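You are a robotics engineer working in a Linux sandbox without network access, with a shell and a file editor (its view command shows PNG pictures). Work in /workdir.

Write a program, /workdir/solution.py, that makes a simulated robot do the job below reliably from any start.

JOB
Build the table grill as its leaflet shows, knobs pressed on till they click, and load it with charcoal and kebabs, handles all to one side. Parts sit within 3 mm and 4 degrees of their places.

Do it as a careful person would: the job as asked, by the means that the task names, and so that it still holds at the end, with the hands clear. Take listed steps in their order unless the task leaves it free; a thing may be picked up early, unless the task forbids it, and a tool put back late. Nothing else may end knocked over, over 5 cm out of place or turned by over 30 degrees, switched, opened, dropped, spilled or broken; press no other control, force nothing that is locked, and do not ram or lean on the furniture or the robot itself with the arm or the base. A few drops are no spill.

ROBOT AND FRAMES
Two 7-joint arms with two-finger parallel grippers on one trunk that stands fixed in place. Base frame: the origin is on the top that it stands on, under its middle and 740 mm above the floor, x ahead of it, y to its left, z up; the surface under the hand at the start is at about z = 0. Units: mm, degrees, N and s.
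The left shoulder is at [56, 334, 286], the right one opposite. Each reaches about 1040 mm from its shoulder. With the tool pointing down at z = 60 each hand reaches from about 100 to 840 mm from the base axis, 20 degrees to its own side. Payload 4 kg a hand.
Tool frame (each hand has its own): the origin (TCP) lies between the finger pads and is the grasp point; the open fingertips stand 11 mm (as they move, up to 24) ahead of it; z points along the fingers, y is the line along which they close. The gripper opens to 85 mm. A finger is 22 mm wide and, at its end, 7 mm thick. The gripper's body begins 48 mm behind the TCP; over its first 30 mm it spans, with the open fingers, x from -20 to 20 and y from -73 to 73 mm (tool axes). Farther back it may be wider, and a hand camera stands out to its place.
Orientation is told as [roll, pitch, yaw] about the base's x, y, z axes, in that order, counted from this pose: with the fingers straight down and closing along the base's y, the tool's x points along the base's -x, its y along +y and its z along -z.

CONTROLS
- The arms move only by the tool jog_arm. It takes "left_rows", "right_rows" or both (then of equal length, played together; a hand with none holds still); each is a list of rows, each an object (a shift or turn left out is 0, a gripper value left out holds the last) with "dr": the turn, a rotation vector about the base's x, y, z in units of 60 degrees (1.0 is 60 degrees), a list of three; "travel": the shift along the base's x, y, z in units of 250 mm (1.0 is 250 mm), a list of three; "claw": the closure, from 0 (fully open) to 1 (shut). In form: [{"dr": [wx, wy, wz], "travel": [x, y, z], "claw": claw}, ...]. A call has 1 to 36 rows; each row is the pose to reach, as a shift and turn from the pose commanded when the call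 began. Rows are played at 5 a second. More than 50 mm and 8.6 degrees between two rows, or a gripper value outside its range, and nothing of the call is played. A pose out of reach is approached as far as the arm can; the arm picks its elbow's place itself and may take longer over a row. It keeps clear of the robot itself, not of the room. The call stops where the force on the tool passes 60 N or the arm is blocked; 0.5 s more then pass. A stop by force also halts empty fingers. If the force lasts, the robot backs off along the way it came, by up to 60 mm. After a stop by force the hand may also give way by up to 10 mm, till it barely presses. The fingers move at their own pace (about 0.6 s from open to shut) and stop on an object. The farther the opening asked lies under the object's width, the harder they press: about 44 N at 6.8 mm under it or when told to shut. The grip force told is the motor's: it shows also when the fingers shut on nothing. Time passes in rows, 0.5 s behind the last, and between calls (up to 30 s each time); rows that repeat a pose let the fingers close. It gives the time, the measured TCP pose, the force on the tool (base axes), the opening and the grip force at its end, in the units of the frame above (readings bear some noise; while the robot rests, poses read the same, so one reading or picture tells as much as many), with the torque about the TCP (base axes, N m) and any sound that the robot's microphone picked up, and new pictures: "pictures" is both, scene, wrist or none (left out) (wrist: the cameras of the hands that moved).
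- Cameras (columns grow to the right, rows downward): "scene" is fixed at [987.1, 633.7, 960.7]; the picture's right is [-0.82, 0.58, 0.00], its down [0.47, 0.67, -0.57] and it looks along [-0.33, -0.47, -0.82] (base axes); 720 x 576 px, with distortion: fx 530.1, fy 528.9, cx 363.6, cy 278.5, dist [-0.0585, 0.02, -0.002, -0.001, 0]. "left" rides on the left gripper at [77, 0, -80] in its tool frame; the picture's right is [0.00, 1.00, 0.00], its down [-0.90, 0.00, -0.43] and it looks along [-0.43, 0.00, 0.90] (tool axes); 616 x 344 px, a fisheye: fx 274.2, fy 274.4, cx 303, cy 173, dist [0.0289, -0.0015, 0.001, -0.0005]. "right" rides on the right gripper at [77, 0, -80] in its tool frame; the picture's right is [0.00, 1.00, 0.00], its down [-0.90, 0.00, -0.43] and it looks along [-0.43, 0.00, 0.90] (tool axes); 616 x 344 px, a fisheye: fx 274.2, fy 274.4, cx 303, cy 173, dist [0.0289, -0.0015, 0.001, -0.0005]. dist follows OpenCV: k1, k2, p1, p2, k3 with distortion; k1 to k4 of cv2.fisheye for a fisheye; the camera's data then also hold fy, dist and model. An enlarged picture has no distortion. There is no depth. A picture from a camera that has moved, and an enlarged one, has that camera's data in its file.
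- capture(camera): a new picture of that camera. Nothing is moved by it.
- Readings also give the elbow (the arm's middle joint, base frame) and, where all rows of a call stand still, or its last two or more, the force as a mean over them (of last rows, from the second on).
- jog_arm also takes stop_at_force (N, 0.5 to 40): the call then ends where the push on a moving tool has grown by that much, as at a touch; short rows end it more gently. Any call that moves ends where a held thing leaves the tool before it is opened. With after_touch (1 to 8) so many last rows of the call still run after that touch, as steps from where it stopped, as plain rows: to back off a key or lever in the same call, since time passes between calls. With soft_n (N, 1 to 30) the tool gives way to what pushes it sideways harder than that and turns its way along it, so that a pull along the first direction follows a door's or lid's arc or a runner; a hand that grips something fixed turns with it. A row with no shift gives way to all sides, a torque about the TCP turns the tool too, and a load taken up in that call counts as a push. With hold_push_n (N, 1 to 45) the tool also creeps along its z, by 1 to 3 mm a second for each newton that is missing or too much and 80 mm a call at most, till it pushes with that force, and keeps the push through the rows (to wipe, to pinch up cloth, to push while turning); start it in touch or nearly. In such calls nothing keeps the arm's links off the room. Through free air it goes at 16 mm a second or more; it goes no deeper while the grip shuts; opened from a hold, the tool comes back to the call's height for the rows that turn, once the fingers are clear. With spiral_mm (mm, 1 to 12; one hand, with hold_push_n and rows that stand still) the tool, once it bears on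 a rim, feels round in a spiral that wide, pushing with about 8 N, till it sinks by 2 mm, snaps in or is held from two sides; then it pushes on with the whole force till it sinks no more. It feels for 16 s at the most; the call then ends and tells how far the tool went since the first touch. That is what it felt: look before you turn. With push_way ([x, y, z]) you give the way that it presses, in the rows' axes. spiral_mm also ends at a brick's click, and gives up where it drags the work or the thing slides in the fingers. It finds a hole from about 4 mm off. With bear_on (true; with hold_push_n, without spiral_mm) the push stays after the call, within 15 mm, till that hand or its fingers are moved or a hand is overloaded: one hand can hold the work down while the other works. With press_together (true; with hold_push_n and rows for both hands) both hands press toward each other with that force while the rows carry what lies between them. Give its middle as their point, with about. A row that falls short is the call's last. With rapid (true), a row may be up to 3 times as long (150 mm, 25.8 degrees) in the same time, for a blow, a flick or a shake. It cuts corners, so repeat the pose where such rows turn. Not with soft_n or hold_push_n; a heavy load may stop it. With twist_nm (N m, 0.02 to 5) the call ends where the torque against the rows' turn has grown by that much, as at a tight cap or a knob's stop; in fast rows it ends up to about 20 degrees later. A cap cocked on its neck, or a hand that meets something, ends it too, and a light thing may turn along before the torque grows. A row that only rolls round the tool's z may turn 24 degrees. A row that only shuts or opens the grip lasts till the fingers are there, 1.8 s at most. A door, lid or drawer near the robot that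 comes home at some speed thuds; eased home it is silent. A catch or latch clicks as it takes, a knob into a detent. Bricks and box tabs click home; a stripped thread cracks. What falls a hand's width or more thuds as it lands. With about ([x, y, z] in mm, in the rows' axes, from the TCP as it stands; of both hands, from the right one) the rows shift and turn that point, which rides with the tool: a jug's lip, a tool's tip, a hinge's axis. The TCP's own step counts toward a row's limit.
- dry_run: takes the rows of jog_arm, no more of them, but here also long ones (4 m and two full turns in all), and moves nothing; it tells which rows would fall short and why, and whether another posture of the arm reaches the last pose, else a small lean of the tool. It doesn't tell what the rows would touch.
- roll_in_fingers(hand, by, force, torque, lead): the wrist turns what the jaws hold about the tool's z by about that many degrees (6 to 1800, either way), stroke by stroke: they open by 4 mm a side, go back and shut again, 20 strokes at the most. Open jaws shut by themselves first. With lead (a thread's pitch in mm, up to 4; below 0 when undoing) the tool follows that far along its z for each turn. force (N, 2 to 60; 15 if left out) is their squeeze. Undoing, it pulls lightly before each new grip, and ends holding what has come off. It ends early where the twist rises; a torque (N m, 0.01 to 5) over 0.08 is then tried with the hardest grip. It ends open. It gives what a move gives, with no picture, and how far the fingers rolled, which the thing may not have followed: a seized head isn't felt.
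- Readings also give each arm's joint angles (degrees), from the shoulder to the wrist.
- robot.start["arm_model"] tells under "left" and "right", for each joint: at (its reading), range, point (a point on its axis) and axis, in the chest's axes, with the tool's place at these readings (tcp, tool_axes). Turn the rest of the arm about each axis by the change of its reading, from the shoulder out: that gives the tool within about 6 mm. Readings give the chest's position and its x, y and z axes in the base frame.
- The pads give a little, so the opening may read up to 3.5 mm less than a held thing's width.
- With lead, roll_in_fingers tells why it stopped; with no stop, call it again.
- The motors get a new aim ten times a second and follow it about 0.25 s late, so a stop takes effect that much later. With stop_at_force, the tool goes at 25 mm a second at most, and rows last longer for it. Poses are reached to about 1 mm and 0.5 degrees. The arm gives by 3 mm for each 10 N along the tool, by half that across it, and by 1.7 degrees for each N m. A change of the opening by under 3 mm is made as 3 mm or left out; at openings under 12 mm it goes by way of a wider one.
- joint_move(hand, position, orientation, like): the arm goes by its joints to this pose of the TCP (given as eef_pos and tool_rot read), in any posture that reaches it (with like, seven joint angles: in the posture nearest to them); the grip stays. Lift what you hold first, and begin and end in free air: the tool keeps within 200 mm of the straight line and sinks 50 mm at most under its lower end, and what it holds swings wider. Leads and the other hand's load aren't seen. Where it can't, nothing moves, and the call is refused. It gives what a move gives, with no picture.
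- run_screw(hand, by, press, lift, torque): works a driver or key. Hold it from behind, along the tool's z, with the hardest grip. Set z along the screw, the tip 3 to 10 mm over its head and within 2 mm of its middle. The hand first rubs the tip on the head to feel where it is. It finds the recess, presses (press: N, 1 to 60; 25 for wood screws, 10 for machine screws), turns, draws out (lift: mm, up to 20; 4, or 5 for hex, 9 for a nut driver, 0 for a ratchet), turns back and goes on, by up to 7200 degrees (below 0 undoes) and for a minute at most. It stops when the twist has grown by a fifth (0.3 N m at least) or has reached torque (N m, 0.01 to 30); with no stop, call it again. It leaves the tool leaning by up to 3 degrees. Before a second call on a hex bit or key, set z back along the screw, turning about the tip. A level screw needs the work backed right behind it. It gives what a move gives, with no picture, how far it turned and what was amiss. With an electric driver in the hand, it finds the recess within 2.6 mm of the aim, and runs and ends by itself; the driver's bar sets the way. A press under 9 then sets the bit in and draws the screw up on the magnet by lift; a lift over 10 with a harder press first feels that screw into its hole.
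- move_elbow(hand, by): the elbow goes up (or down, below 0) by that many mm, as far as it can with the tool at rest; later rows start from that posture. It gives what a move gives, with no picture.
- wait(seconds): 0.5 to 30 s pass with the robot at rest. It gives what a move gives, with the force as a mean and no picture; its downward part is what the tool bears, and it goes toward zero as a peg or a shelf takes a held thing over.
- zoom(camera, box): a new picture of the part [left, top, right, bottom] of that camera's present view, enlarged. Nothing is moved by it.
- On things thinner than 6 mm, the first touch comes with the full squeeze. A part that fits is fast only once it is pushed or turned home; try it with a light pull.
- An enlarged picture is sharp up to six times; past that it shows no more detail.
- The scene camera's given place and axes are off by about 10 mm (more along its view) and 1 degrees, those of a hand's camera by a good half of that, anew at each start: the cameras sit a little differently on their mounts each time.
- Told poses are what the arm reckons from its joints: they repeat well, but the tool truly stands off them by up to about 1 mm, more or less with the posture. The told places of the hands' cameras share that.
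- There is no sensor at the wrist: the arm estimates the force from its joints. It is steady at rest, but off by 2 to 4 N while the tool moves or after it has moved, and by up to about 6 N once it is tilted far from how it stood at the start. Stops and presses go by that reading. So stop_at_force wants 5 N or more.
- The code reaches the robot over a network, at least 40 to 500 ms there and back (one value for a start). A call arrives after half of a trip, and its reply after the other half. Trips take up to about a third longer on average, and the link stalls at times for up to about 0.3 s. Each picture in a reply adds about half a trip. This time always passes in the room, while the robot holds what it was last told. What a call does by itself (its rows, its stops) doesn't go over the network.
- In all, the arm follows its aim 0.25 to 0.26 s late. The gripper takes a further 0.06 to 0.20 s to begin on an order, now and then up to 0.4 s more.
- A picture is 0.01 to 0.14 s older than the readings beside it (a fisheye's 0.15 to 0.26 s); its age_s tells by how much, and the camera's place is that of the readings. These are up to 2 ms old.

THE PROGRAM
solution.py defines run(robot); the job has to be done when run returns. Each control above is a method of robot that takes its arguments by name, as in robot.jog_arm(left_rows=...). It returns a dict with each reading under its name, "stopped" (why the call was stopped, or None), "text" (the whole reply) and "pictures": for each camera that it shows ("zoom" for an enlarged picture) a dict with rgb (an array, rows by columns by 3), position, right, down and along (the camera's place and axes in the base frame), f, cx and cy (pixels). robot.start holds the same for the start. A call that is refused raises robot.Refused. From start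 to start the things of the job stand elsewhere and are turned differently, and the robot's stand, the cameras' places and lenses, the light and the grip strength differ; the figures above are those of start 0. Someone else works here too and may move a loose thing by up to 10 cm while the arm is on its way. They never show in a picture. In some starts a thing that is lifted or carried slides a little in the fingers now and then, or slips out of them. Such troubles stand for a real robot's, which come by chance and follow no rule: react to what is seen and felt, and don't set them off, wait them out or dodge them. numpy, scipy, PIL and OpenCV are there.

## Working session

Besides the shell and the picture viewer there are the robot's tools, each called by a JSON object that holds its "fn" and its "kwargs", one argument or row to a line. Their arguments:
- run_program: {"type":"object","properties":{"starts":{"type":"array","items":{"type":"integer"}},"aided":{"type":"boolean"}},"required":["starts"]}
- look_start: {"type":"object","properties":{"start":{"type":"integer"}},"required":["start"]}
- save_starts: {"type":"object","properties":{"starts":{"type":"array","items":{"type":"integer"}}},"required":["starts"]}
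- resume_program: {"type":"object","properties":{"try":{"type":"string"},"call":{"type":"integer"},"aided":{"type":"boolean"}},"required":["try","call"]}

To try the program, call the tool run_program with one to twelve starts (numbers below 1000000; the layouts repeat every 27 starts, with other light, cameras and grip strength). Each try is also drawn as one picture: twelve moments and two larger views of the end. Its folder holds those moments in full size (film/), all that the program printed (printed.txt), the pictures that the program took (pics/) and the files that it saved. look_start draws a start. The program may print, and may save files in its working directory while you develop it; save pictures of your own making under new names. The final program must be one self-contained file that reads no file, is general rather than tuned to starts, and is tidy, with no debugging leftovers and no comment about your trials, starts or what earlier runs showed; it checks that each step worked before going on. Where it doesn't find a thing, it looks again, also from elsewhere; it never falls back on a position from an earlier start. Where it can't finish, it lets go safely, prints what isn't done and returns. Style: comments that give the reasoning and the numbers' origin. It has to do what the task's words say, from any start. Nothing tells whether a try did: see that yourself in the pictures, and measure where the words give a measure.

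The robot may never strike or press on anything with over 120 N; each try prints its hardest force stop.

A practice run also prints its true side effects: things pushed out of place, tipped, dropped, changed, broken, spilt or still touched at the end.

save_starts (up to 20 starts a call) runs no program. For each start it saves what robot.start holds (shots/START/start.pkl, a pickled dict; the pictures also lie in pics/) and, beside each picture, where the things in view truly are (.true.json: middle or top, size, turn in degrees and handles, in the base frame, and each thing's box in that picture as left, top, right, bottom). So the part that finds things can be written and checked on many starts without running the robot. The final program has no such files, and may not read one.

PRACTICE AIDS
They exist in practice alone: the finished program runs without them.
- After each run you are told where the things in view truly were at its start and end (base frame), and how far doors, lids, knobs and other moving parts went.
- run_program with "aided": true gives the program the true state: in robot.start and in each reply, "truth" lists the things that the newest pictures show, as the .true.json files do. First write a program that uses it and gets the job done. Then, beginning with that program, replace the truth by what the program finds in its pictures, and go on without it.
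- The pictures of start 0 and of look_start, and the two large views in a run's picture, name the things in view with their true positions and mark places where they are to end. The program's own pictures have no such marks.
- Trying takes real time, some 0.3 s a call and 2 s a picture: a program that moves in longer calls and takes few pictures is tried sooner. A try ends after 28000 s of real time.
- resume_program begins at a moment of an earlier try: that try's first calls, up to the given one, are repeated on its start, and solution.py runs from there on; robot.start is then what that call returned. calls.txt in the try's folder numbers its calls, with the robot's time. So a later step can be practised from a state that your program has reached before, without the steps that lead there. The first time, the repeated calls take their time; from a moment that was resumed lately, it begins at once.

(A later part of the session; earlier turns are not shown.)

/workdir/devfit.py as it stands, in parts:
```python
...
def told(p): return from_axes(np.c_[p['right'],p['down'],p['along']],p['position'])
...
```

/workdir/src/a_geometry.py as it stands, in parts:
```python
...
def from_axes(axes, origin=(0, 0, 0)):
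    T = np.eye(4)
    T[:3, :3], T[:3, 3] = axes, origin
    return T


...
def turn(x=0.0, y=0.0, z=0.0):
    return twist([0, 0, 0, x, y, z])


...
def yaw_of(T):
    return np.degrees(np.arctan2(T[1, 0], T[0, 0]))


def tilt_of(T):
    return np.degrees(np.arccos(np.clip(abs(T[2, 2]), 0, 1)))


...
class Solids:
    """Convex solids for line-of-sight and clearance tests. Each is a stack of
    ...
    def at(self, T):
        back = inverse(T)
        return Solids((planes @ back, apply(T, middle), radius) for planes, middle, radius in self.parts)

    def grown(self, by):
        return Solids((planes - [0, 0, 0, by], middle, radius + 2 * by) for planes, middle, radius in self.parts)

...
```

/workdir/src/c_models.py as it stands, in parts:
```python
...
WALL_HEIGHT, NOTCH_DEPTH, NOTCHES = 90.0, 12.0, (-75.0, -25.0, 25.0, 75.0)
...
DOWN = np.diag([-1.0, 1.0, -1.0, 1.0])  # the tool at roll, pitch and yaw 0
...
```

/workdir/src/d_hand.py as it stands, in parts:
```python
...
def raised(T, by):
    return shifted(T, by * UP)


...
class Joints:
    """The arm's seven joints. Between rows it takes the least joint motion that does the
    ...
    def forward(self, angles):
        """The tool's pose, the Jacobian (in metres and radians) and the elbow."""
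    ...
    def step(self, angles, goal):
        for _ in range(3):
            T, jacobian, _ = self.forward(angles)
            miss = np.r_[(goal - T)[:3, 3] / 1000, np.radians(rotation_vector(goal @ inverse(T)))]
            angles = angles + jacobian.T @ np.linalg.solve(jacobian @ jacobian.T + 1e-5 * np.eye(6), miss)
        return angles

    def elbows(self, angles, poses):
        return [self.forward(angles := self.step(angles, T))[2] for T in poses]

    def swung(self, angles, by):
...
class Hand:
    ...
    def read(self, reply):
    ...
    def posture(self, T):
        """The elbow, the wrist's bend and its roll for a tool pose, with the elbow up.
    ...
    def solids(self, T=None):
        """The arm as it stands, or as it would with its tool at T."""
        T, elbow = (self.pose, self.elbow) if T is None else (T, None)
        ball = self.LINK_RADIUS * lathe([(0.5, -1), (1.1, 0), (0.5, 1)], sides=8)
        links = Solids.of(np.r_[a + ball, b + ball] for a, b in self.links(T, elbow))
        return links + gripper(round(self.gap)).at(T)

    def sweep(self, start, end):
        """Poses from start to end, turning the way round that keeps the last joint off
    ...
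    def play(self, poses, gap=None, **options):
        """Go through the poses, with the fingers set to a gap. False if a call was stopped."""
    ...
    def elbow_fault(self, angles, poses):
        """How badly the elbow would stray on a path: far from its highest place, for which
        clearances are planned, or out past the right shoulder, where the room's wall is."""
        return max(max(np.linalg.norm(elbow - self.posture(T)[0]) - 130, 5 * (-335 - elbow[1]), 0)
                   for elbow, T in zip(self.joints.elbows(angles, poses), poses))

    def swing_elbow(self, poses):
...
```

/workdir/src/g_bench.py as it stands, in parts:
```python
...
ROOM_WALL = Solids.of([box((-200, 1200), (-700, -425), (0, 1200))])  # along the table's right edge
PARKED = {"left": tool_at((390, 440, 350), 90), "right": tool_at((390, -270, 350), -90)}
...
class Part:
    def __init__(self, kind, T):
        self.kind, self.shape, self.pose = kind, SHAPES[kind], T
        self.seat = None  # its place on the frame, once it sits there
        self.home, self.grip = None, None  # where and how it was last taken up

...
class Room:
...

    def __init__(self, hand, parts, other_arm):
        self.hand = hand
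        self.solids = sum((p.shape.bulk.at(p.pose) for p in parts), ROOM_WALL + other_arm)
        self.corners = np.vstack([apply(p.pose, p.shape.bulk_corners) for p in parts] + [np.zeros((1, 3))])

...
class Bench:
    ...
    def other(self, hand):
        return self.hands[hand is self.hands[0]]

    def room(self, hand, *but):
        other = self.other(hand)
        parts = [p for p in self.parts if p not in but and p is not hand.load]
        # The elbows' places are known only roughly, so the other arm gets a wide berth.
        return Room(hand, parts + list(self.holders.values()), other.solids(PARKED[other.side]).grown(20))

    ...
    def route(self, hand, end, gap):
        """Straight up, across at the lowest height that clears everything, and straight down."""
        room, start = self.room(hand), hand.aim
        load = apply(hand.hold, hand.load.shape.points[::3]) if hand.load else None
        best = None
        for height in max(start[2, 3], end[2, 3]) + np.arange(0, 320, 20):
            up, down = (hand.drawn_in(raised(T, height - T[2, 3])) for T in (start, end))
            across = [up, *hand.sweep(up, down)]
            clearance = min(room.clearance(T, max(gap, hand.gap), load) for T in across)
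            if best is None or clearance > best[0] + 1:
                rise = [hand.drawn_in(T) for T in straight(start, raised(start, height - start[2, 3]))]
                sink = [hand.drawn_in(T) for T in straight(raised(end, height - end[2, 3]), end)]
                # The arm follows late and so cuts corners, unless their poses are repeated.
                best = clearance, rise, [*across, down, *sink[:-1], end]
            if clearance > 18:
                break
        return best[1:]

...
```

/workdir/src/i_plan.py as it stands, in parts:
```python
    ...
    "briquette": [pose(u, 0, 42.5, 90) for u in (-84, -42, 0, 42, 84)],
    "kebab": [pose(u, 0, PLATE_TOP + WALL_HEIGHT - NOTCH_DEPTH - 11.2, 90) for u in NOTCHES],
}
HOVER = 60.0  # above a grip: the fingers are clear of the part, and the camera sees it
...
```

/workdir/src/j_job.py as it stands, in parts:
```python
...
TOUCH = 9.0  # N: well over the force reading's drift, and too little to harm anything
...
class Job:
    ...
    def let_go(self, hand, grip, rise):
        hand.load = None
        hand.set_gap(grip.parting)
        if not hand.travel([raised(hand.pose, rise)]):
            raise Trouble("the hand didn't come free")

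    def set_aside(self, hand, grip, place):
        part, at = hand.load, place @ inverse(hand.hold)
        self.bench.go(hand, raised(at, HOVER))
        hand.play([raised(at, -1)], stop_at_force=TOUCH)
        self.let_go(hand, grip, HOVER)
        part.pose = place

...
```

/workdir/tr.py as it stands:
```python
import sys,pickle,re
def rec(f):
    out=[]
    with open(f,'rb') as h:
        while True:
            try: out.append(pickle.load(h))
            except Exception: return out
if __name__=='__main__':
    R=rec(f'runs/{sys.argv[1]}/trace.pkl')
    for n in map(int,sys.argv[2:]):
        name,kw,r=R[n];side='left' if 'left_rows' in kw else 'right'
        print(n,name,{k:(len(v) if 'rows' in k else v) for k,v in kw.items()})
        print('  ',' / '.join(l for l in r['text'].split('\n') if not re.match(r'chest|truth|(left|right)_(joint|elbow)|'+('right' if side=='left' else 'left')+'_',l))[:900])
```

```bash
cd /workdir && python tr.py 016_start2 113 136 157 2>&1 | cut -c1-1200; cat t27.py; cat > t29.py <<'E'
from dv import *
import tr
run_=sys.argv[1];R=tr.rec(f'runs/{run_}/trace.pkl')
st=R[0][2]
def J(side): return Joints(st['arm_model'][side],np.array(st['chest position']))
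def state(n,side):
    while side+'_eef_pos' not in R[n][2]: n-=1
    r=R[n][2];axes=Rotation.from_euler('xyz',r[side+'_tool_rot'],degrees=True).as_matrix()
    return from_axes(axes,r[side+'_eef_pos'])@DOWN,np.radians(r[side+'_joint angles']),np.array(r[side+'_elbow'])
for n in map(int,sys.argv[2:]):
    name,kw,r=R[n];side='left' if 'left_rows' in kw else 'right'
    T,q,e=state(n-1,side);j=J(side);print('call',n,'from',T[:3,3],yaw_of(T@DOWN),np.degrees(q),e)
    for k,row in enumerate(kw[side+'_rows']):
        G=from_axes(turn(*np.array(row['dr'])*60)[:3,:3]@T[:3,:3],T[:3,3]+250*np.array(row['travel']))
        q=j.step(q,G);print(k+1,G[:3,3].round(),round(yaw_of(G@DOWN)),round(tilt_of(G)),np.degrees(q).round(),j.forward(q)[2].round())
    T,q,e=state(n,side);print('real',T[:3,3],yaw_of(T@DOWN),np.degrees(q),e)
print(st['arm_model']['right']['range'])
E
python t29.py 016_start2 113 136 157
```

```text
113 jog_arm {'right_rows': 36}
   t: 254.2 / right_eef_pos: [639.2, -260.3, 389.0] / right_tool_rot: [0.3, -17.8, 97.2] / right_force: [0.0, -0.2, -0.7] / right_ft_torque: [0.06, -0.01, 0.01] / right_finger_gap: 22.0 / right_grasp_force: 0.1 / right joints allow a turn about the tool's z of: [90.0, -280.0] / the right upper arm leant on something, up to 23 N / stops so far: 1 / stopped in row 36 (right hand): the arm was blocked (upper arm on something outside); the commanded pose is now the measured one
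136 jog_arm {'right_rows': 36}
   t: 321.4 / right_eef_pos: [390.2, -270.9, 538.2] / right_tool_rot: [0.2, 0.1, -89.9] / right_force: [0.7, 0.4, -1.6] / right_ft_torque: [-0.05, 0.21, 0.02] / right_finger_gap: 21.6 / right_grasp_force: 0.0 / right hand out of reach, approached as far as the arm can: row 5 (row 5: joint 6 at its end (1 is at the shoulder); short by 32.0 mm and 0.0 degrees) / right joints allow a turn about the tool's z of: [260.0, -90.0] / stops so far: 1
157 jog_arm {'right_rows': 36}
   t: 387.9 / right_eef_pos: [556.2, -248.6, 488.5] / right_tool_rot: [-4.7, -15.5, 111.7] / right_force: [0.5, 0.0, -0.3] / right_ft_torque: [0.05, 0.11, 0.05] / right_finger_gap: 22.4 / right_grasp_force: 0.1 / right hand out of reach, approached as far as the arm can: row 25 (row 25: joint 6 at its end (1 is at the shoulder); short by 4.0 mm and 3.0 degrees) / right joints allow a turn about the tool's z of: [100.0, -270.0] / the right upper arm leant on something, up to 22 N / stops so far: 2 / stopped in row 26 (right hand): the arm was blocked (upper arm on something outside); the commanded pose is now the measured one
from t23 import *
def fake(b,log):
    def travel(h,poses,gap=None):
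        path=[h.aim]
        for T in poses: path+=straight(path[-1],T)
        for T in path[1:]:
            h.angles=h.joints.step(h.angles,T);log['ey']=min(log.get('ey',0),h.joints.forward(h.angles)[2][1])
        h.pose=h.aim=poses[-1];h.elbow=h.joints.forward(h.angles)[2];h.roll=180+h.roll_sense*np.degrees(h.angles[6])
        if gap is not None: h.gap=gap
        if h.load: h.load.pose=h.pose@h.hold
        return True
    def swing(h,poses):
        options=[h.joints.swung(h.angles,by) for by in (0,40,-40,80,-80,120,-120,170,-170)]
        h.angles=min(options,key=lambda a:h.elbow_fault(a,poses[1:]));log['sw']=log.get('sw',0)+1
        log['fault']=max(log.get('fault',0),h.elbow_fault(h.angles,poses[1:]))
    Hand.travel=travel;Hand.swing_elbow=swing
    r0=Bench.__dict__.get('route0') or Bench.route;Bench.route0=r0
    def route(b,h,end,gap):
        a,c=r0(b,h,end,gap);room=b.room(h);load=apply(h.hold,h.load.shape.points[::3]) if h.load else None
        top=max(T[2,3] for T in c)
        cl=min(room.clearance(T,max(gap,h.gap),load) for T in c if T[2,3]>top-1)
        if cl<8: log.setdefault('tight',[]).append((h.side[0],h.load and h.load.kind,round(cl),h.aim[:3,3].round().tolist(),end[:3,3].round().tolist(),round(top)))
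        return a,c
    Bench.route=route
def sim(n):
    b=bench(n);t0=time.time();o='';log={};fake(b,log);b.park(*b.hands)
    for kind,seats in SEATS.items():
        seats=list(seats);o+=' | '+kind[:2];pl=Planner(b,kind)
        if kind=='knob' and not b.all('knob'):
            for s in seats: p=Part('knob',b.frame.pose@s);p.seat=s;b.parts.append(p)
            continue
        if kind=='kebab':
            loose=b.all(kind)
            seats=min(([s@pose(yaw=a) for s in seats] for a in (0,180)),key=lambda ss:sum(m.cost if m else 20 for m in pl.direct(loose,ss)))
        while seats:
            loose=[p for p in b.all(kind) if p.seat is None]
            if not loose: break
            ms=[m for m in pl.direct(loose,seats) if m]
            m=max(ms,key=lambda m:m.cost) if ms else pl.by_way_of_table(loose,seats[0])
            if not m: o+=' NONE'+str([(p.pose[:2,3].round(),round(yaw_of(p.pose))) for p in loose]).replace('array','');break
            o+=(' %s%.1f' if ms else ' (%s%.1f)')%(m.hand.side[0],m.cost);p=m.pick.item;h=m.hand
            p.pose=p.pose@m.pick.turned;at=p.pose@m.grip.tool
            b.go(h,raised(at,HOVER),m.grip.opening);h.travel([at],m.grip.width);h.load,h.hold=p,inverse(m.grip.tool)
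            if p.pose[2,3]<2: b.vacated.append(p.pose[:2,3])
            at=(b.frame.pose if ms else np.eye(4))@m.place.item@m.place.turned@m.grip.tool
            b.go(h,raised(at,clear_of_grill(kind,m.place.item) if ms else HOVER));h.travel([at]);h.load=None;h.travel([raised(at,HOVER)],m.grip.parting)
            if ms: p.seat=m.place.item;seats=[s for s in seats if s is not p.seat]
    b.park(*b.hands)
    print(n,'%.0fs'%(time.time()-t0),o,'\n     ',{k:(round(v) if np.isscalar(v) else v) for k,v in log.items()},flush=True)
if __name__=='__main__':
    for n in map(int,sys.argv[1:]): sim(n)
call 113 from [459.   83.3 171.1] -83.0 [49.  41.9  5.9 70.2 -4.1 67.7 53.9] [ 249.2 -120.9  597.7]
1 [459.  83. 218.] -83 0 [49. 40.  6. 66. -4. 75. 54.] [ 241. -130.  609.]
2 [459.  83. 264.] -83 0 [49. 38.  6. 59. -4. 82. 54.] [ 236. -137.  616.]
3 [459.  83. 311.] -83 0 [49. 38.  6. 52. -4. 90. 53.] [ 235. -140.  618.]
4 [459.  83. 358.] -83 0 [48. 39.  7. 42. -4. 99. 53.] [ 239. -137.  614.]
5 [459.  83. 404.] -83 0 [ 48.  42.   7.  27.  -5. 111.  53.] [ 252. -127.  600.]
6 [449.  73. 428.] -83 0 [ 48.  40.   7.  25.  -5. 114.  53.] [ 248. -133.  607.]
7 [439.  62. 451.] -83 0 [ 47.  39.   7.  22.  -5. 118.  53.] [ 245. -137.  611.]
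8 [439.  62. 451.] -83 0 [ 47.  39.   7.  22.  -5. 118.  53.] [ 245. -137.  611.]
9 [446.  48. 451.] -91 1 [ 46.  37.   7.  27.  -6. 116.  47.] [ 241. -151.  621.]
10 [453.  34. 451.] -99 2 [ 44.  35.   8.  30.  -7. 114.  41.] [ 238. -163.  629.]
11 [461.  20. 451.] -107 2 [ 43.  34.   9.  33.  -8. 112.  35.] [ 236. -174.  635.]
12 [468.   6. 451.] -114 3 [ 41.  33.  11.  35.  -9. 111.  30.] [ 234. -183.  640.]
13 [475.  -8. 451.] -122 4 [ 40.  32.  12.  37. -10. 110.  24.] [ 233. -192.  643.]
14 [482. -22. 451.] -130 5 [ 39.  31.  13.  39. -12. 109.  19.] [ 233. -199.  647.]
15 [490. -36. 451.] -138 6 [ 37.  30.  14.  40. -13. 108.  13.] [ 233. -206.  649.]
16 [497. -50. 451.] -146 6 [ 35.  30.  16.  41. -15. 108.   8.] [ 234. -213.  651.]
17 [504. -64. 451.] -154 7 [ 34.  29.  17.  42. -16. 108.   2.] [ 236. -219.  652.]
18 [511. -78. 451.] -161 8 [ 32.  29.  19.  42. -18. 108.  -3.] [ 238. -224.  652.]
19 [519. -92. 451.] -169 9 [ 31.  29.  20.  42. -19. 108.  -9.] [ 241. -229.  652.]
20 [ 526. -106.  451.] -177 9 [ 29.  29.  21.  42. -21. 108. -14.] [ 245. -234.  652.]
21 [ 533. -120.  451.] 175 10 [ 27.  30.  23.  42. -22. 109. -20.] [ 250. -239.  650.]
22 [ 541. -134.  451.] 168 11 [ 25.  30.  24.  42. -24. 109. -25.] [ 255. -244.  649.]
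23 [ 548. -148.  451.] 160 12 [ 23.  31.  25.  41. -26. 110. -31.] [ 262. -249.  646.]
24 [ 555. -162.  451.] 152 13 [ 21.  31.  26.  40. -28. 111. -37.] [ 269. -255.  643.]
25 [ 562. -176.  451.] 145 13 [ 19.  32.  27.  39. -30. 112. -43.] [ 277. -261.  640.]
26 [ 570. -191.  451.] 137 14 [ 17.  33.  28.  37. -32. 113. -49.] [ 286. -267.  635.]
27 [ 577. -205.  451.] 129 15 [ 15.  35.  29.  35. -34. 114. -55.] [ 296. -274.  630.]
28 [ 584. -219.  451.] 121 16 [ 12.  36.  30.  33. -36. 116. -62.] [ 306. -283.  624.]
29 [ 591. -233.  451.] 113 16 [ 10.  38.  31.  30. -38. 118. -69.] [ 317. -293.  617.]
30 [ 599. -247.  451.] 105 17 [  7.  40.  31.  27. -41. 120. -76.] [ 329. -304.  608.]
31 [ 606. -261.  451.] 97 18 [  4.  42.  31.  22. -43. 122. -84.] [ 342. -318.  598.]
32 [ 606. -261.  451.] 97 18 [  4.  42.  31.  22. -43. 122. -84.] [ 342. -318.  598.]
33 [ 622. -261.  431.] 97 18 [  4.  44.  31.  23. -43. 120. -83.] [ 353. -318.  588.]
34 [ 637. -262.  410.] 97 18 [  3.  46.  31.  22. -44. 118. -83.] [ 364. -318.  577.]
35 [ 640. -262.  369.] 97 18 [  7.  44.  33.  36. -41. 109. -76.] [ 351. -300.  588.]
36 [ 640. -262.  328.] 97 18 [ 10.  43.  34.  46. -39. 102. -72.] [ 346. -288.  592.]
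real [ 639.2 -260.3  389. ] 97.2 [ -7.9  45.9 -23.6  27.   -1.2 109.4 -92.1] [ 356.9 -377.   581. ]
call 136 from [ 390.6 -270.9  350.1] -89.9 [26.1  3.  17.3 95.5 -0.9 81.6 81.4] [  83.9 -323.9  706. ]
1 [ 391. -271.  394.] -90 0 [26.  3. 17. 88. -1. 90. 81.] [  81. -326.  706.]
2 [ 391. -271.  438.] -90 0 [26.  3. 18. 80. -1. 98. 81.] [  84. -325.  706.]
3 [ 391. -271.  482.] -90 0 [ 26.   4.  18.  70.  -1. 106.  82.] [  92. -321.  705.]
4 [ 391. -271.  526.] -90 0 [ 25.   7.  19.  59.  -2. 115.  83.] [ 108. -314.  704.]
5 [ 391. -271.  570.] -90 0 [ 23.  11.  20.  45.  -4. 125.  84.] [ 135. -304.  699.]
6 [ 391. -271.  570.] -90 0 [ 23.  11.  20.  45.  -4. 125.  84.] [ 135. -304.  699.]
7 [ 395. -270.  570.] -98 1 [ 23.  11.  22.  44.  -6. 125.  77.] [ 140. -303.  698.]
8 [ 399. -270.  570.] -106 2 [ 23.  12.  23.  43.  -8. 126.  70.] [ 145. -301.  697.]
9 [ 403. -269.  570.] -114 2 [ 22.  13.  24.  43.  -9. 126.  62.] [ 150. -300.  696.]
10 [ 407. -269.  570.] -122 3 [ 22.  13.  26.  42. -11. 126.  55.] [ 155. -298.  695.]
11 [ 411. -268.  570.] -130 4 [ 22.  14.  27.  41. -13. 127.  48.] [ 160. -297.  693.]
12 [ 416. -268.  570.] -137 5 [ 21.  15.  28.  40. -15. 127.  40.] [ 165. -296.  692.]
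13 [ 420. -267.  570.] -145 6 [ 21.  16.  30.  39. -17. 127.  33.] [ 170. -295.  690.]
14 [ 424. -267.  570.] -153 7 [ 20.  16.  31.  38. -19. 128.  25.] [ 176. -294.  689.]
15 [ 428. -266.  570.] -161 7 [ 20.  17.  33.  37. -21. 128.  18.] [ 182. -293.  687.]
16 [ 432. -266.  570.] -169 8 [ 19.  18.  34.  37. -23. 129.  10.] [ 188. -292.  685.]
17 [ 436. -265.  570.] -177 9 [ 19.  19.  35.  36. -25. 129.   2.] [ 194. -292.  683.]
18 [ 441. -265.  570.] 175 10 [ 18.  20.  36.  35. -27. 130.  -5.] [ 200. -292.  681.]
19 [ 445. -264.  570.] 167 11 [ 17.  20.  38.  34. -29. 131. -13.] [ 206. -292.  679.]
20 [ 449. -264.  570.] 160 11 [ 17.  21.  39.  33. -32. 131. -21.] [ 212. -292.  676.]
21 [ 453. -263.  570.] 152 12 [ 16.  22.  40.  32. -34. 132. -29.] [ 219. -293.  674.]
22 [ 457. -263.  570.] 144 13 [ 15.  23.  41.  30. -37. 132. -37.] [ 225. -294.  671.]
23 [ 461. -262.  570.] 136 14 [ 14.  24.  42.  29. -39. 133. -45.] [ 231. -295.  669.]
24 [ 466. -262.  570.] 128 15 [ 13.  25.  42.  28. -41. 134. -54.] [ 238. -297.  666.]
25 [ 470. -261.  570.] 121 16 [ 12.  26.  43.  27. -44. 134. -62.] [ 244. -299.  663.]
26 [ 474. -261.  570.] 112 16 [ 11.  27.  43.  26. -46. 135. -71.] [ 251. -301.  660.]
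27 [ 478. -260.  570.] 104 17 [  9.  28.  44.  24. -49. 135. -79.] [ 257. -304.  657.]
28 [ 482. -260.  570.] 96 18 [  8.  29.  44.  23. -52. 136. -88.] [ 264. -308.  653.]
29 [ 482. -260.  570.] 96 18 [  8.  29.  44.  23. -52. 136. -88.] [ 264. -308.  653.]
30 [ 510. -261.  547.] 96 18 [  8.  31.  44.  23. -51. 133. -87.] [ 280. -307.  644.]
31 [ 537. -263.  525.] 96 18 [  7.  34.  44.  23. -52. 131. -86.] [ 300. -308.  631.]
32 [ 559. -264.  502.] 96 18 [  7.  37.  44.  23. -52. 128. -84.] [ 314. -308.  621.]
33 [ 582. -266.  480.] 96 18 [  6.  39.  44.  23. -52. 126. -84.] [ 330. -309.  608.]
34 [ 591. -266.  457.] 96 18 [  8.  39.  45.  29. -50. 122. -80.] [ 327. -298.  609.]
35 [ 599. -267.  434.] 96 18 [ 10.  39.  46.  34. -49. 119. -77.] [ 328. -290.  608.]
36 [ 599. -267.  389.] 96 18 [ 15.  38.  47.  47. -45. 110. -70.] [ 317. -269.  614.]
real [ 390.2 -270.9  538.2] -89.9 [ 23.6   7.3  17.7  55.6  -2.5 117.2  82.9] [ 113.  -313.1  703. ]
call 157 from [ 391.  -271.4  350.1] -89.99999999999999 [  0.3   3.8 -10.3  94.7   0.7  81.6  79.4] [  86.9 -335.   706.1]
1 [ 391. -271.  397.] -90 0 [  0.   3. -10.  87.   1.  90.  80.] [  83. -335.  706.]
2 [ 391. -271.  443.] -90 0 [  1.   4. -10.  78.   1.  99.  79.] [  87. -335.  706.]
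3 [ 391. -271.  490.] -90 0 [  1.   5. -10.  67.   1. 107.  79.] [  98. -335.  705.]
4 [ 391. -271.  490.] -90 0 [  1.   5. -10.  67.   1. 107.  79.] [  98. -335.  705.]
5 [ 399. -271.  490.] -98 1 [  1.   6.  -9.  66.   0. 108.  72.] [ 106. -335.  704.]
6 [ 408. -270.  490.] -106 2 [  1.   8.  -8.  65.  -1. 108.  64.] [ 114. -334.  703.]
7 [ 416. -270.  490.] -114 2 [  1.   9.  -8.  63.  -1. 108.  57.] [ 122. -334.  702.]
8 [ 424. -270.  490.] -122 3 [  2.  10.  -7.  62.  -2. 108.  50.] [ 131. -334.  701.]
9 [ 432. -269.  490.] -130 4 [  2.  11.  -5.  61.  -3. 108.  42.] [ 139. -333.  699.]
10 [ 441. -269.  490.] -138 5 [  2.  12.  -4.  59.  -4. 109.  35.] [ 148. -332.  697.]
11 [ 449. -268.  490.] -146 6 [  2.  13.  -3.  58.  -5. 109.  28.] [ 156. -332.  695.]
12 [ 457. -268.  490.] -153 7 [  2.  15.  -2.  56.  -6. 109.  20.] [ 165. -331.  693.]
13 [ 465. -267.  490.] -161 7 [  3.  16.  -1.  55.  -8. 110.  13.] [ 174. -330.  691.]
14 [ 474. -267.  490.] -169 8 [  3.  17.   1.  53.  -9. 110.   6.] [ 183. -329.  688.]
15 [ 482. -266.  490.] -177 9 [  3.  18.   2.  51. -10. 111.  -2.] [ 193. -328.  685.]
16 [ 490. -266.  490.] 175 10 [  3.  20.   3.  49. -12. 112.  -9.] [ 202. -327.  682.]
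17 [ 498. -265.  490.] 167 11 [  3.  21.   5.  47. -13. 112. -17.] [ 212. -327.  678.]
18 [ 507. -265.  490.] 160 11 [  3.  23.   6.  45. -15. 113. -24.] [ 222. -326.  674.]
19 [ 515. -265.  490.] 152 12 [  3.  24.   8.  43. -17. 114. -32.] [ 232. -325.  670.]
20 [ 523. -264.  490.] 144 13 [  3.  26.   9.  41. -18. 115. -39.] [ 243. -325.  665.]
21 [ 532. -264.  490.] 136 14 [  3.  27.  10.  38. -20. 116. -47.] [ 254. -325.  660.]
22 [ 540. -263.  490.] 128 15 [  3.  29.  11.  36. -22. 117. -55.] [ 265. -326.  654.]
23 [ 548. -263.  490.] 120 16 [  2.  31.  12.  33. -24. 119. -63.] [ 276. -327.  647.]
24 [ 556. -262.  490.] 112 16 [  2.  33.  13.  30. -27. 120. -72.] [ 289. -328.  639.]
25 [ 565. -262.  490.] 104 17 [  1.  35.  14.  26. -29. 122. -80.] [ 301. -331.  631.]
26 [ 573. -261.  490.] 96 18 [  0.  37.  14.  22. -31. 124. -90.] [ 316. -335.  620.]
27 [ 573. -261.  490.] 96 18 [  0.  37.  14.  22. -31. 124. -90.] [ 316. -335.  620.]
28 [ 593. -262.  467.] 96 18 [  0.  39.  15.  22. -31. 121. -88.] [ 328. -335.  610.]
29 [ 614. -263.  443.] 96 18 [  0.  42.  15.  22. -31. 119. -88.] [ 343. -336.  597.]
30 [ 628. -264.  420.] 96 18 [  0.  43.  15.  24. -31. 116. -86.] [ 349. -334.  592.]
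31 [ 642. -265.  397.] 96 18 [  1.  45.  15.  26. -30. 113. -85.] [ 357. -333.  584.]
32 [ 642. -265.  350.] 96 18 [  2.  42.  16.  40. -29. 103. -79.] [ 343. -323.  598.]
33 [ 642. -265.  303.] 96 18 [  4.  41.  16.  50. -28.  94. -76.] [ 340. -319.  600.]
34 [ 642. -265.  257.] 96 18 [  4.  42.  16.  57. -28.  87. -73.] [ 343. -316.  597.]
35 [ 642. -265.  210.] 96 18 [  4.  44.  15.  63. -29.  80. -70.] [ 352. -314.  589.]
36 [ 642. -265.  163.] 96 18 [  4.  46.  15.  67. -29.  74. -68.] [ 364. -313.  576.]
real [ 556.2 -248.6  488.5] 111.70000000000002 [ -8.9  34.1 -27.8  29.9  -0.9 116.5 -83.7] [ 289.8 -372.1  636.1]
[[-175.0, 175.0], [-126.0, 126.0], [-175.0, 175.0], [2.0, 145.0], [-175.0, 175.0], [-117.0, 117.0], [-175.0, 175.0]]
```

View /workdir/runs/016_start2/fits/0239_trouble.jpg

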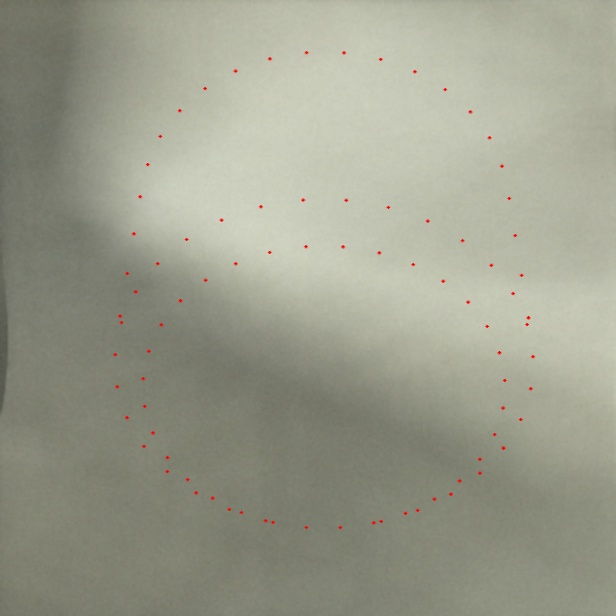

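```bash
cd /workdir && python - <<'E'
import re
def sub(f,a,b):
    s=open(f).read();assert s.count(a)==1,(f,a,s.count(a));open(f,'w').write(s.replace(a,b))
sub('src/d_hand.py','''    def elbows(self, angles, poses):
        return [self.forward(angles := self.step(angles, T))[2] for T in poses]
''','''    def follow(self, angles, poses):
        """The elbow's place and the wrist's bend at each pose of a path."""
        for T in poses:
            angles = self.step(angles, T)
            yield self.forward(angles)[2], np.degrees(abs(angles[5]))
''')
sub('src/d_hand.py','''        clearances are planned, or out past the right shoulder, where the room's wall is."""
        return max(max(np.linalg.norm(elbow - self.posture(T)[0]) - 130, 5 * (-335 - elbow[1]), 0)
                   for elbow, T in zip(self.joints.elbows(angles, poses), poses))
''','''        clearances are planned, or out past the right shoulder, where the room's wall is. With
        the wrist at its stop, the arm would throw its elbow about in ways that can't be told."""
        return max(max(np.linalg.norm(elbow - self.posture(T)[0]) - 130, 5 * (-335 - elbow[1]), 20 * (bend - 113), 0)
                   for (elbow, bend), T in zip(self.joints.follow(angles, poses), poses))
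''')
sub('src/g_bench.py','''    def __init__(self, hand, parts, other_arm):
        self.hand = hand
        self.solids = sum((p.shape.bulk.at(p.pose) for p in parts), ROOM_WALL + other_arm)
''','''    def __init__(self, hand, parts, solids):
        self.hand = hand
        self.solids = sum((p.shape.bulk.at(p.pose) for p in parts), solids)
''')
sub('src/g_bench.py','''    def room(self, hand, *but):
''','''    def room(self, hand, *but, wall=ROOM_WALL):
''')
sub('src/g_bench.py','''other.solids(PARKED[other.side]).grown(20))''','''other.solids(PARKED[other.side]).grown(20) + wall)''')
sub('src/g_bench.py','''        room, start = self.room(hand), hand.aim
''','''        room, start = self.room(hand, wall=Solids()), hand.aim  # no height would clear the room's wall
''')
sub('src/g_bench.py','''            across = [up, *hand.sweep(up, down)]
''','''            across = [up, *hand.sweep(up, down)]
            if best and max(hand.posture(T)[1] for T in across) > hand.BEND + 3:
                break
''')
sub('src/i_plan.py','WALL_HEIGHT - NOTCH_DEPTH - 11.2, 90)','WALL_HEIGHT - NOTCH_DEPTH - 10, 90)')
sub('src/j_job.py','''        hand.play([raised(at, -1)], stop_at_force=TOUCH)
        self.let_go(hand, grip, HOVER)
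''','''        hand.play([raised(at, 2)], stop_at_force=TOUCH)  # not quite down, as meat dents from 7 N on
        self.let_go(hand, grip, HOVER)
''')
sub('t27.py',"log['ey']=min(log.get('ey',0),h.joints.forward(h.angles)[2][1])","log['ey']=min(log.get('ey',0),h.joints.forward(h.angles)[2][1]);log['j6']=max(log.get('j6',0),abs(np.degrees(h.angles[5])));log['j7']=max(log.get('j7',0),abs(np.degrees(h.angles[6])));log['z']=max(log.get('z',0),T[2,3])")
sub('t27.py',"room=b.room(h);","room=b.room(h,wall=Solids());")
E
grep -n "kebab" runs/016_start3/dev.log runs/016_start0/dev.log | grep "~" | cut -c1-100 | head -20; sed -n '/PICK kebab/,$p' runs/016_start3/dev.log | grep -v "~\|locate\|picked" | cut -c1-200 | head -40
(python t27.py $(seq 0 13) > /tmp/a.txt 2>&1 & python t27.py $(seq 14 26) > /tmp/b.txt 2>&1; wait); cat /tmp/a.txt /tmp/b.txt | grep -v "^[0-9]" | cut -c1-300; grep -c NONE /tmp/a.txt /tmp/b.txt
```

```text
runs/016_start3/dev.log:219:300       ~ seekh kebab [517.0 183.0 150.0 89.0 0.0]
runs/016_start3/dev.log:221:303       ~ seekh kebab [517.0 183.0 146.0 89.0 0.0]
runs/016_start3/dev.log:222:304       ~ seekh kebab [518.0 182.0 99.0 89.0 1.0]
runs/016_start3/dev.log:232:314       ~ seekh kebab [515.0 33.0 150.0 89.0 0.0]
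runs/016_start3/dev.log:234:317       ~ seekh kebab [514.0 33.0 146.0 88.0 1.0]
runs/016_start3/dev.log:235:318       ~ seekh kebab [515.0 33.0 99.0 88.0 1.0]
runs/016_start3/dev.log:245:328       ~ seekh kebab [515.0 83.0 150.0 89.0 0.0]
runs/016_start3/dev.log:247:331       ~ seekh kebab [516.0 83.0 145.0 89.0 1.0]
runs/016_start3/dev.log:248:332       ~ seekh kebab [516.0 83.0 99.0 89.0 1.0]
runs/016_start3/dev.log:260:347       ~ seekh kebab [517.0 133.0 149.0 89.0 0.0]
runs/016_start3/dev.log:262:350       ~ seekh kebab [517.0 132.0 146.0 90.0 1.0]
runs/016_start3/dev.log:263:351       ~ seekh kebab [517.0 133.0 98.0 90.0 0.0]
runs/016_start0/dev.log:238:313       ~ seekh kebab [549.0 25.0 152.0 94.0 1.0]
runs/016_start0/dev.log:240:316       ~ seekh kebab [548.0 27.0 146.0 94.0 1.0]
runs/016_start0/dev.log:241:317       ~ seekh kebab [549.0 27.0 99.0 94.0 1.0]
runs/016_start0/dev.log:255:343       ~ seekh kebab [697.0 338.0 75.0 85.0 3.0]
runs/016_start0/dev.log:279:402       ~ seekh kebab [696.0 338.0 17.0 84.0 2.0]
runs/016_start0/dev.log:291:434       ~ seekh kebab [548.0 26.0 149.0 94.0 1.0]
runs/016_start0/dev.log:304:459       ~ seekh kebab [701.0 393.0 74.0 86.0 1.0]
runs/016_start0/dev.log:328:519       ~ seekh kebab [390.0 519.0 343.0 0.0 6.0]
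294 PICK kebab left [670.7 370.7 4.0 | 9.0 0.0] lean 12 w 14 cpu 87
297    play l [9.0]   err [-0.5 -0.5 0.2] F [-0.1 -0.2 1.6] M [1.1 0.4 -0.9] gap 31.5
299    play l {}   err [-0.2 -0.0 0.2] F [-0.6 -0.3 1.8] M [1.1 0.6 -1.0] gap 11.5
299    to [75.0 0.0 84.8 | -90.0 0.0]
302    measure in hand [0.7 -0.1 0.3 0.2 0.5 -0.2] F [0.3 -1.2 1.3] frame [-0.1 -0.2 0.2 -0.0] 0.84/50 1.00/64 0.94/159 0.87/299 1.00/77 1.00/29 1.00/35 
304    play l [9.0]   err [1.0 -0.1 3.0] F [-0.1 -0.3 6.0] M [0.9 2.3 0.4] gap 11.5
308    measure SEATED [1.1 -0.9 1.8 0.3 -0.3 0.8] TRUE [-149.4 40.2 1.2] (meas [-0.7 -1.0 1.9]) tilt 0 frame [0.2 0.2 -0.4 0.0] 0.72/123 1.00/69 1.00/15 0.99/167 0.88/288 0.99/91 0.97/39 1.00/34 0.00/
308 PICK kebab left [662.0 425.9 4.0 | 9.0 0.0] lean 6 w 14 cpu 89
311    play l [9.0]   err [-0.4 -0.5 -0.6] F [-0.2 -0.4 1.6] M [-0.8 1.1 0.3] gap 31.5
313    play l {}   err [0.5 -0.0 0.9] F [-0.2 -0.1 1.8] M [-0.9 1.1 0.1] gap 11.5
313    to [-75.0 0.0 84.8 | -90.0 0.0]
316    measure in hand [-1.3 -0.2 0.9 0.3 0.5 -1.0] F [1.0 -0.8 0.0] frame [-0.2 0.3 0.3 0.0] 0.88/57 0.97/87 1.00/22 0.97/162 0.87/329 0.98/91 1.00/84 1.00/34 0.88/8 
318    play l [9.0]   err [-0.1 -0.3 3.2] F [-0.2 0.9 5.6] M [-1.2 3.1 -0.4] gap 11.5
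322    measure SEATED [0.3 -0.4 2.0 -0.5 -0.4 -0.2] TRUE [149.7 39.8 1.2] (meas [-0.4 -0.2 2.2]) tilt 0 frame [0.3 -0.4 -0.5 0.0] 0.75/150 0.97/86 0.00/0 0.97/38 0.98/171 0.87/313 0.99/90 1.00/84 1.00
322 PICK kebab left [653.2 481.1 4.0 | 9.1 0.0] lean 12 w 14 cpu 90
325    play l [9.0]   err [-0.0 -0.9 -0.5] F [-0.2 -0.2 0.9] M [-0.7 0.5 0.6] gap 31.5
327    play l {}   err [-0.2 -0.2 0.2] F [-0.5 -0.3 1.2] M [-0.6 0.5 0.6] gap 12.0
327    to [-25.0 0.0 84.8 | -90.0 0.0]
330    measure in hand [-0.1 -0.3 -0.2 0.3 0.8 -0.1] F [0.5 1.1 0.8] frame [-0.2 0.1 0.4 -0.0] 0.75/56 0.97/66 1.00/16 0.94/162 0.84/273 0.99/75 1.00/72 1.00/35 1.00/22 
332    play l [9.0]   err [0.3 0.3 4.0] F [-2.5 1.7 8.5] M [-0.9 -0.2 -0.2] gap 12.0
335    measure in hand [0.5 -0.2 0.1 0.8 0.2 -0.9] F [0.3 -0.8 0.2] frame [0.0 -0.4 0.1 0.0] 0.82/55 0.99/67 1.00/18 0.99/162 0.84/272 0.99/78 0.99/72 1.00/35 1.00/23 
337    play l [9.0]   err [0.6 -0.4 3.6] F [0.2 -0.8 6.0] M [0.3 3.2 -0.3] gap 12.0
341    measure SEATED [0.6 -0.1 2.2 -0.4 -0.0 -0.3] TRUE [49.6 39.9 1.2] (meas [-0.1 -0.6 2.2]) tilt 0 frame [-0.1 0.3 -0.6 0.0] 0.81/129 0.97/75 0.98/41 0.99/171 0.85/274 1.00/88 1.00/75 1.00/35 1.00
341 PICK kebab left [679.4 315.6 4.0 | 9.0 0.0] lean 12 w 14 cpu 92
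344    play l [9.0]   err [-0.3 0.6 -0.3] F [1.2 0.7 1.2] M [-1.2 0.4 -1.0] gap 31.9
346    play l {}   err [-0.5 -0.5 0.0] F [1.8 0.4 1.6] M [-0.7 0.9 -1.4] gap 12.0
346    to [25.0 0.0 84.8 | -90.0 0.0]
349    measure in hand [-0.9 0.1 1.8 -0.6 -0.3 0.7] F [-0.1 0.3 1.0] frame [-0.1 -0.1 0.5 -0.0] 0.85/60 1.00/63 1.00/19 0.94/162 0.87/258 0.99/74 0.98/48 1.00/35 1.00/12 
351    play l [9.0]   err [0.1 0.3 2.1] F [-1.1 1.2 5.3] M [-1.0 -0.5 -1.0] gap 12.0
355    measure SEATED [1.1 -0.8 2.0 -0.0 -0.2 1.4] TRUE [-50.4 40.1 1.2] (meas [-0.3 -1.1 2.1]) tilt 0 frame [0.3 -0.1 -0.2 0.0] 0.79/129 1.00/70 1.00/40 0.99/173 0.86/263 0.95/88 1.00/52 1.00/35 1.00
      {'ey': -331, 'j6': 109, 'j7': 149, 'z': 371, 'sw': 1, 'fault': 0}
      {'ey': -363, 'j6': 109, 'j7': 154, 'z': 350, 'sw': 2, 'fault': 0}
      {'ey': -339, 'j6': 113, 'j7': 150, 'z': 350, 'sw': 3, 'fault': 8}
      {'ey': -356, 'j6': 109, 'j7': 151, 'z': 365, 'sw': 1, 'fault': 0}
      {'ey': -339, 'j6': 113, 'j7': 143, 'z': 353, 'sw': 3, 'fault': 0}
      {'ey': -340, 'j6': 120, 'j7': 146, 'z': 490, 'sw': 3, 'fault': 0}
      {'ey': -335, 'j6': 113, 'j7': 149, 'z': 350, 'sw': 1, 'fault': 0}
      {'ey': -366, 'j6': 117, 'j7': 161, 'z': 363, 'sw': 6, 'fault': 72}
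      {'ey': -337, 'j6': 113, 'j7': 150, 'z': 430, 'sw': 2, 'fault': 0}
      {'ey': -364, 'j6': 110, 'j7': 153, 'z': 350, 'sw': 1, 'fault': 0}
      {'ey': -364, 'j6': 118, 'j7': 154, 'z': 350, 'sw': 3, 'fault': 13}
      {'ey': -355, 'j6': 114, 'j7': 151, 'z': 350, 'sw': 6, 'fault': 101}
      {'ey': -368, 'j6': 109, 'j7': 154, 'z': 353, 'sw': 2, 'fault': 0, 'tight': [('l', None, 6, [609.0, 102.0, 128.0], [514.0, -207.0, 163.0], 163), ('l', 'long wall', 6, [514.0, -207.0, 103.0], [628.0, 105.0, 225.0], 225)]}
      {'ey': -361, 'j6': 110, 'j7': 153, 'z': 350, 'sw': 3, 'fault': 0}
      {'ey': -340, 'j6': 113, 'j7': 285, 'z': 350, 'sw': 7, 'fault': 34}
      {'ey': -335, 'j6': 110, 'j7': 150, 'z': 350, 'sw': 2, 'fault': 0}
      {'ey': -342, 'j6': 110, 'j7': 142, 'z': 350, 'sw': 2, 'fault': 0}
      {'ey': -332, 'j6': 114, 'j7': 149, 'z': 367, 'sw': 4, 'fault': 45}
      {'ey': -357, 'j6': 109, 'j7': 150, 'z': 350, 'sw': 1, 'fault': 0}
      {'ey': -336, 'j6': 113, 'j7': 155, 'z': 365, 'sw': 1, 'fault': 0}
      {'ey': -363, 'j6': 113, 'j7': 153, 'z': 350, 'sw': 7, 'fault': 74}
      {'ey': -368, 'j6': 112, 'j7': 156, 'z': 350, 'sw': 4, 'fault': 22}
      {'ey': -331, 'j6': 115, 'j7': 149, 'z': 350, 'sw': 3, 'fault': 33, 'tight': [('l', None, 8, [390.0, 440.0, 350.0], [460.0, -55.0, 87.0], 350)]}
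      {'ey': -334, 'j6': 114, 'j7': 153, 'z': 350}
      {'ey': -352, 'j6': 110, 'j7': 164, 'z': 350, 'sw': 1, 'fault': 0}
      {'ey': -372, 'j6': 119, 'j7': 159, 'z': 350, 'sw': 2, 'fault': 0}
      {'ey': -336, 'j6': 108, 'j7': 152, 'z': 359, 'sw': 1, 'fault': 0}
/tmp/a.txt:0
/tmp/b.txt:0
```

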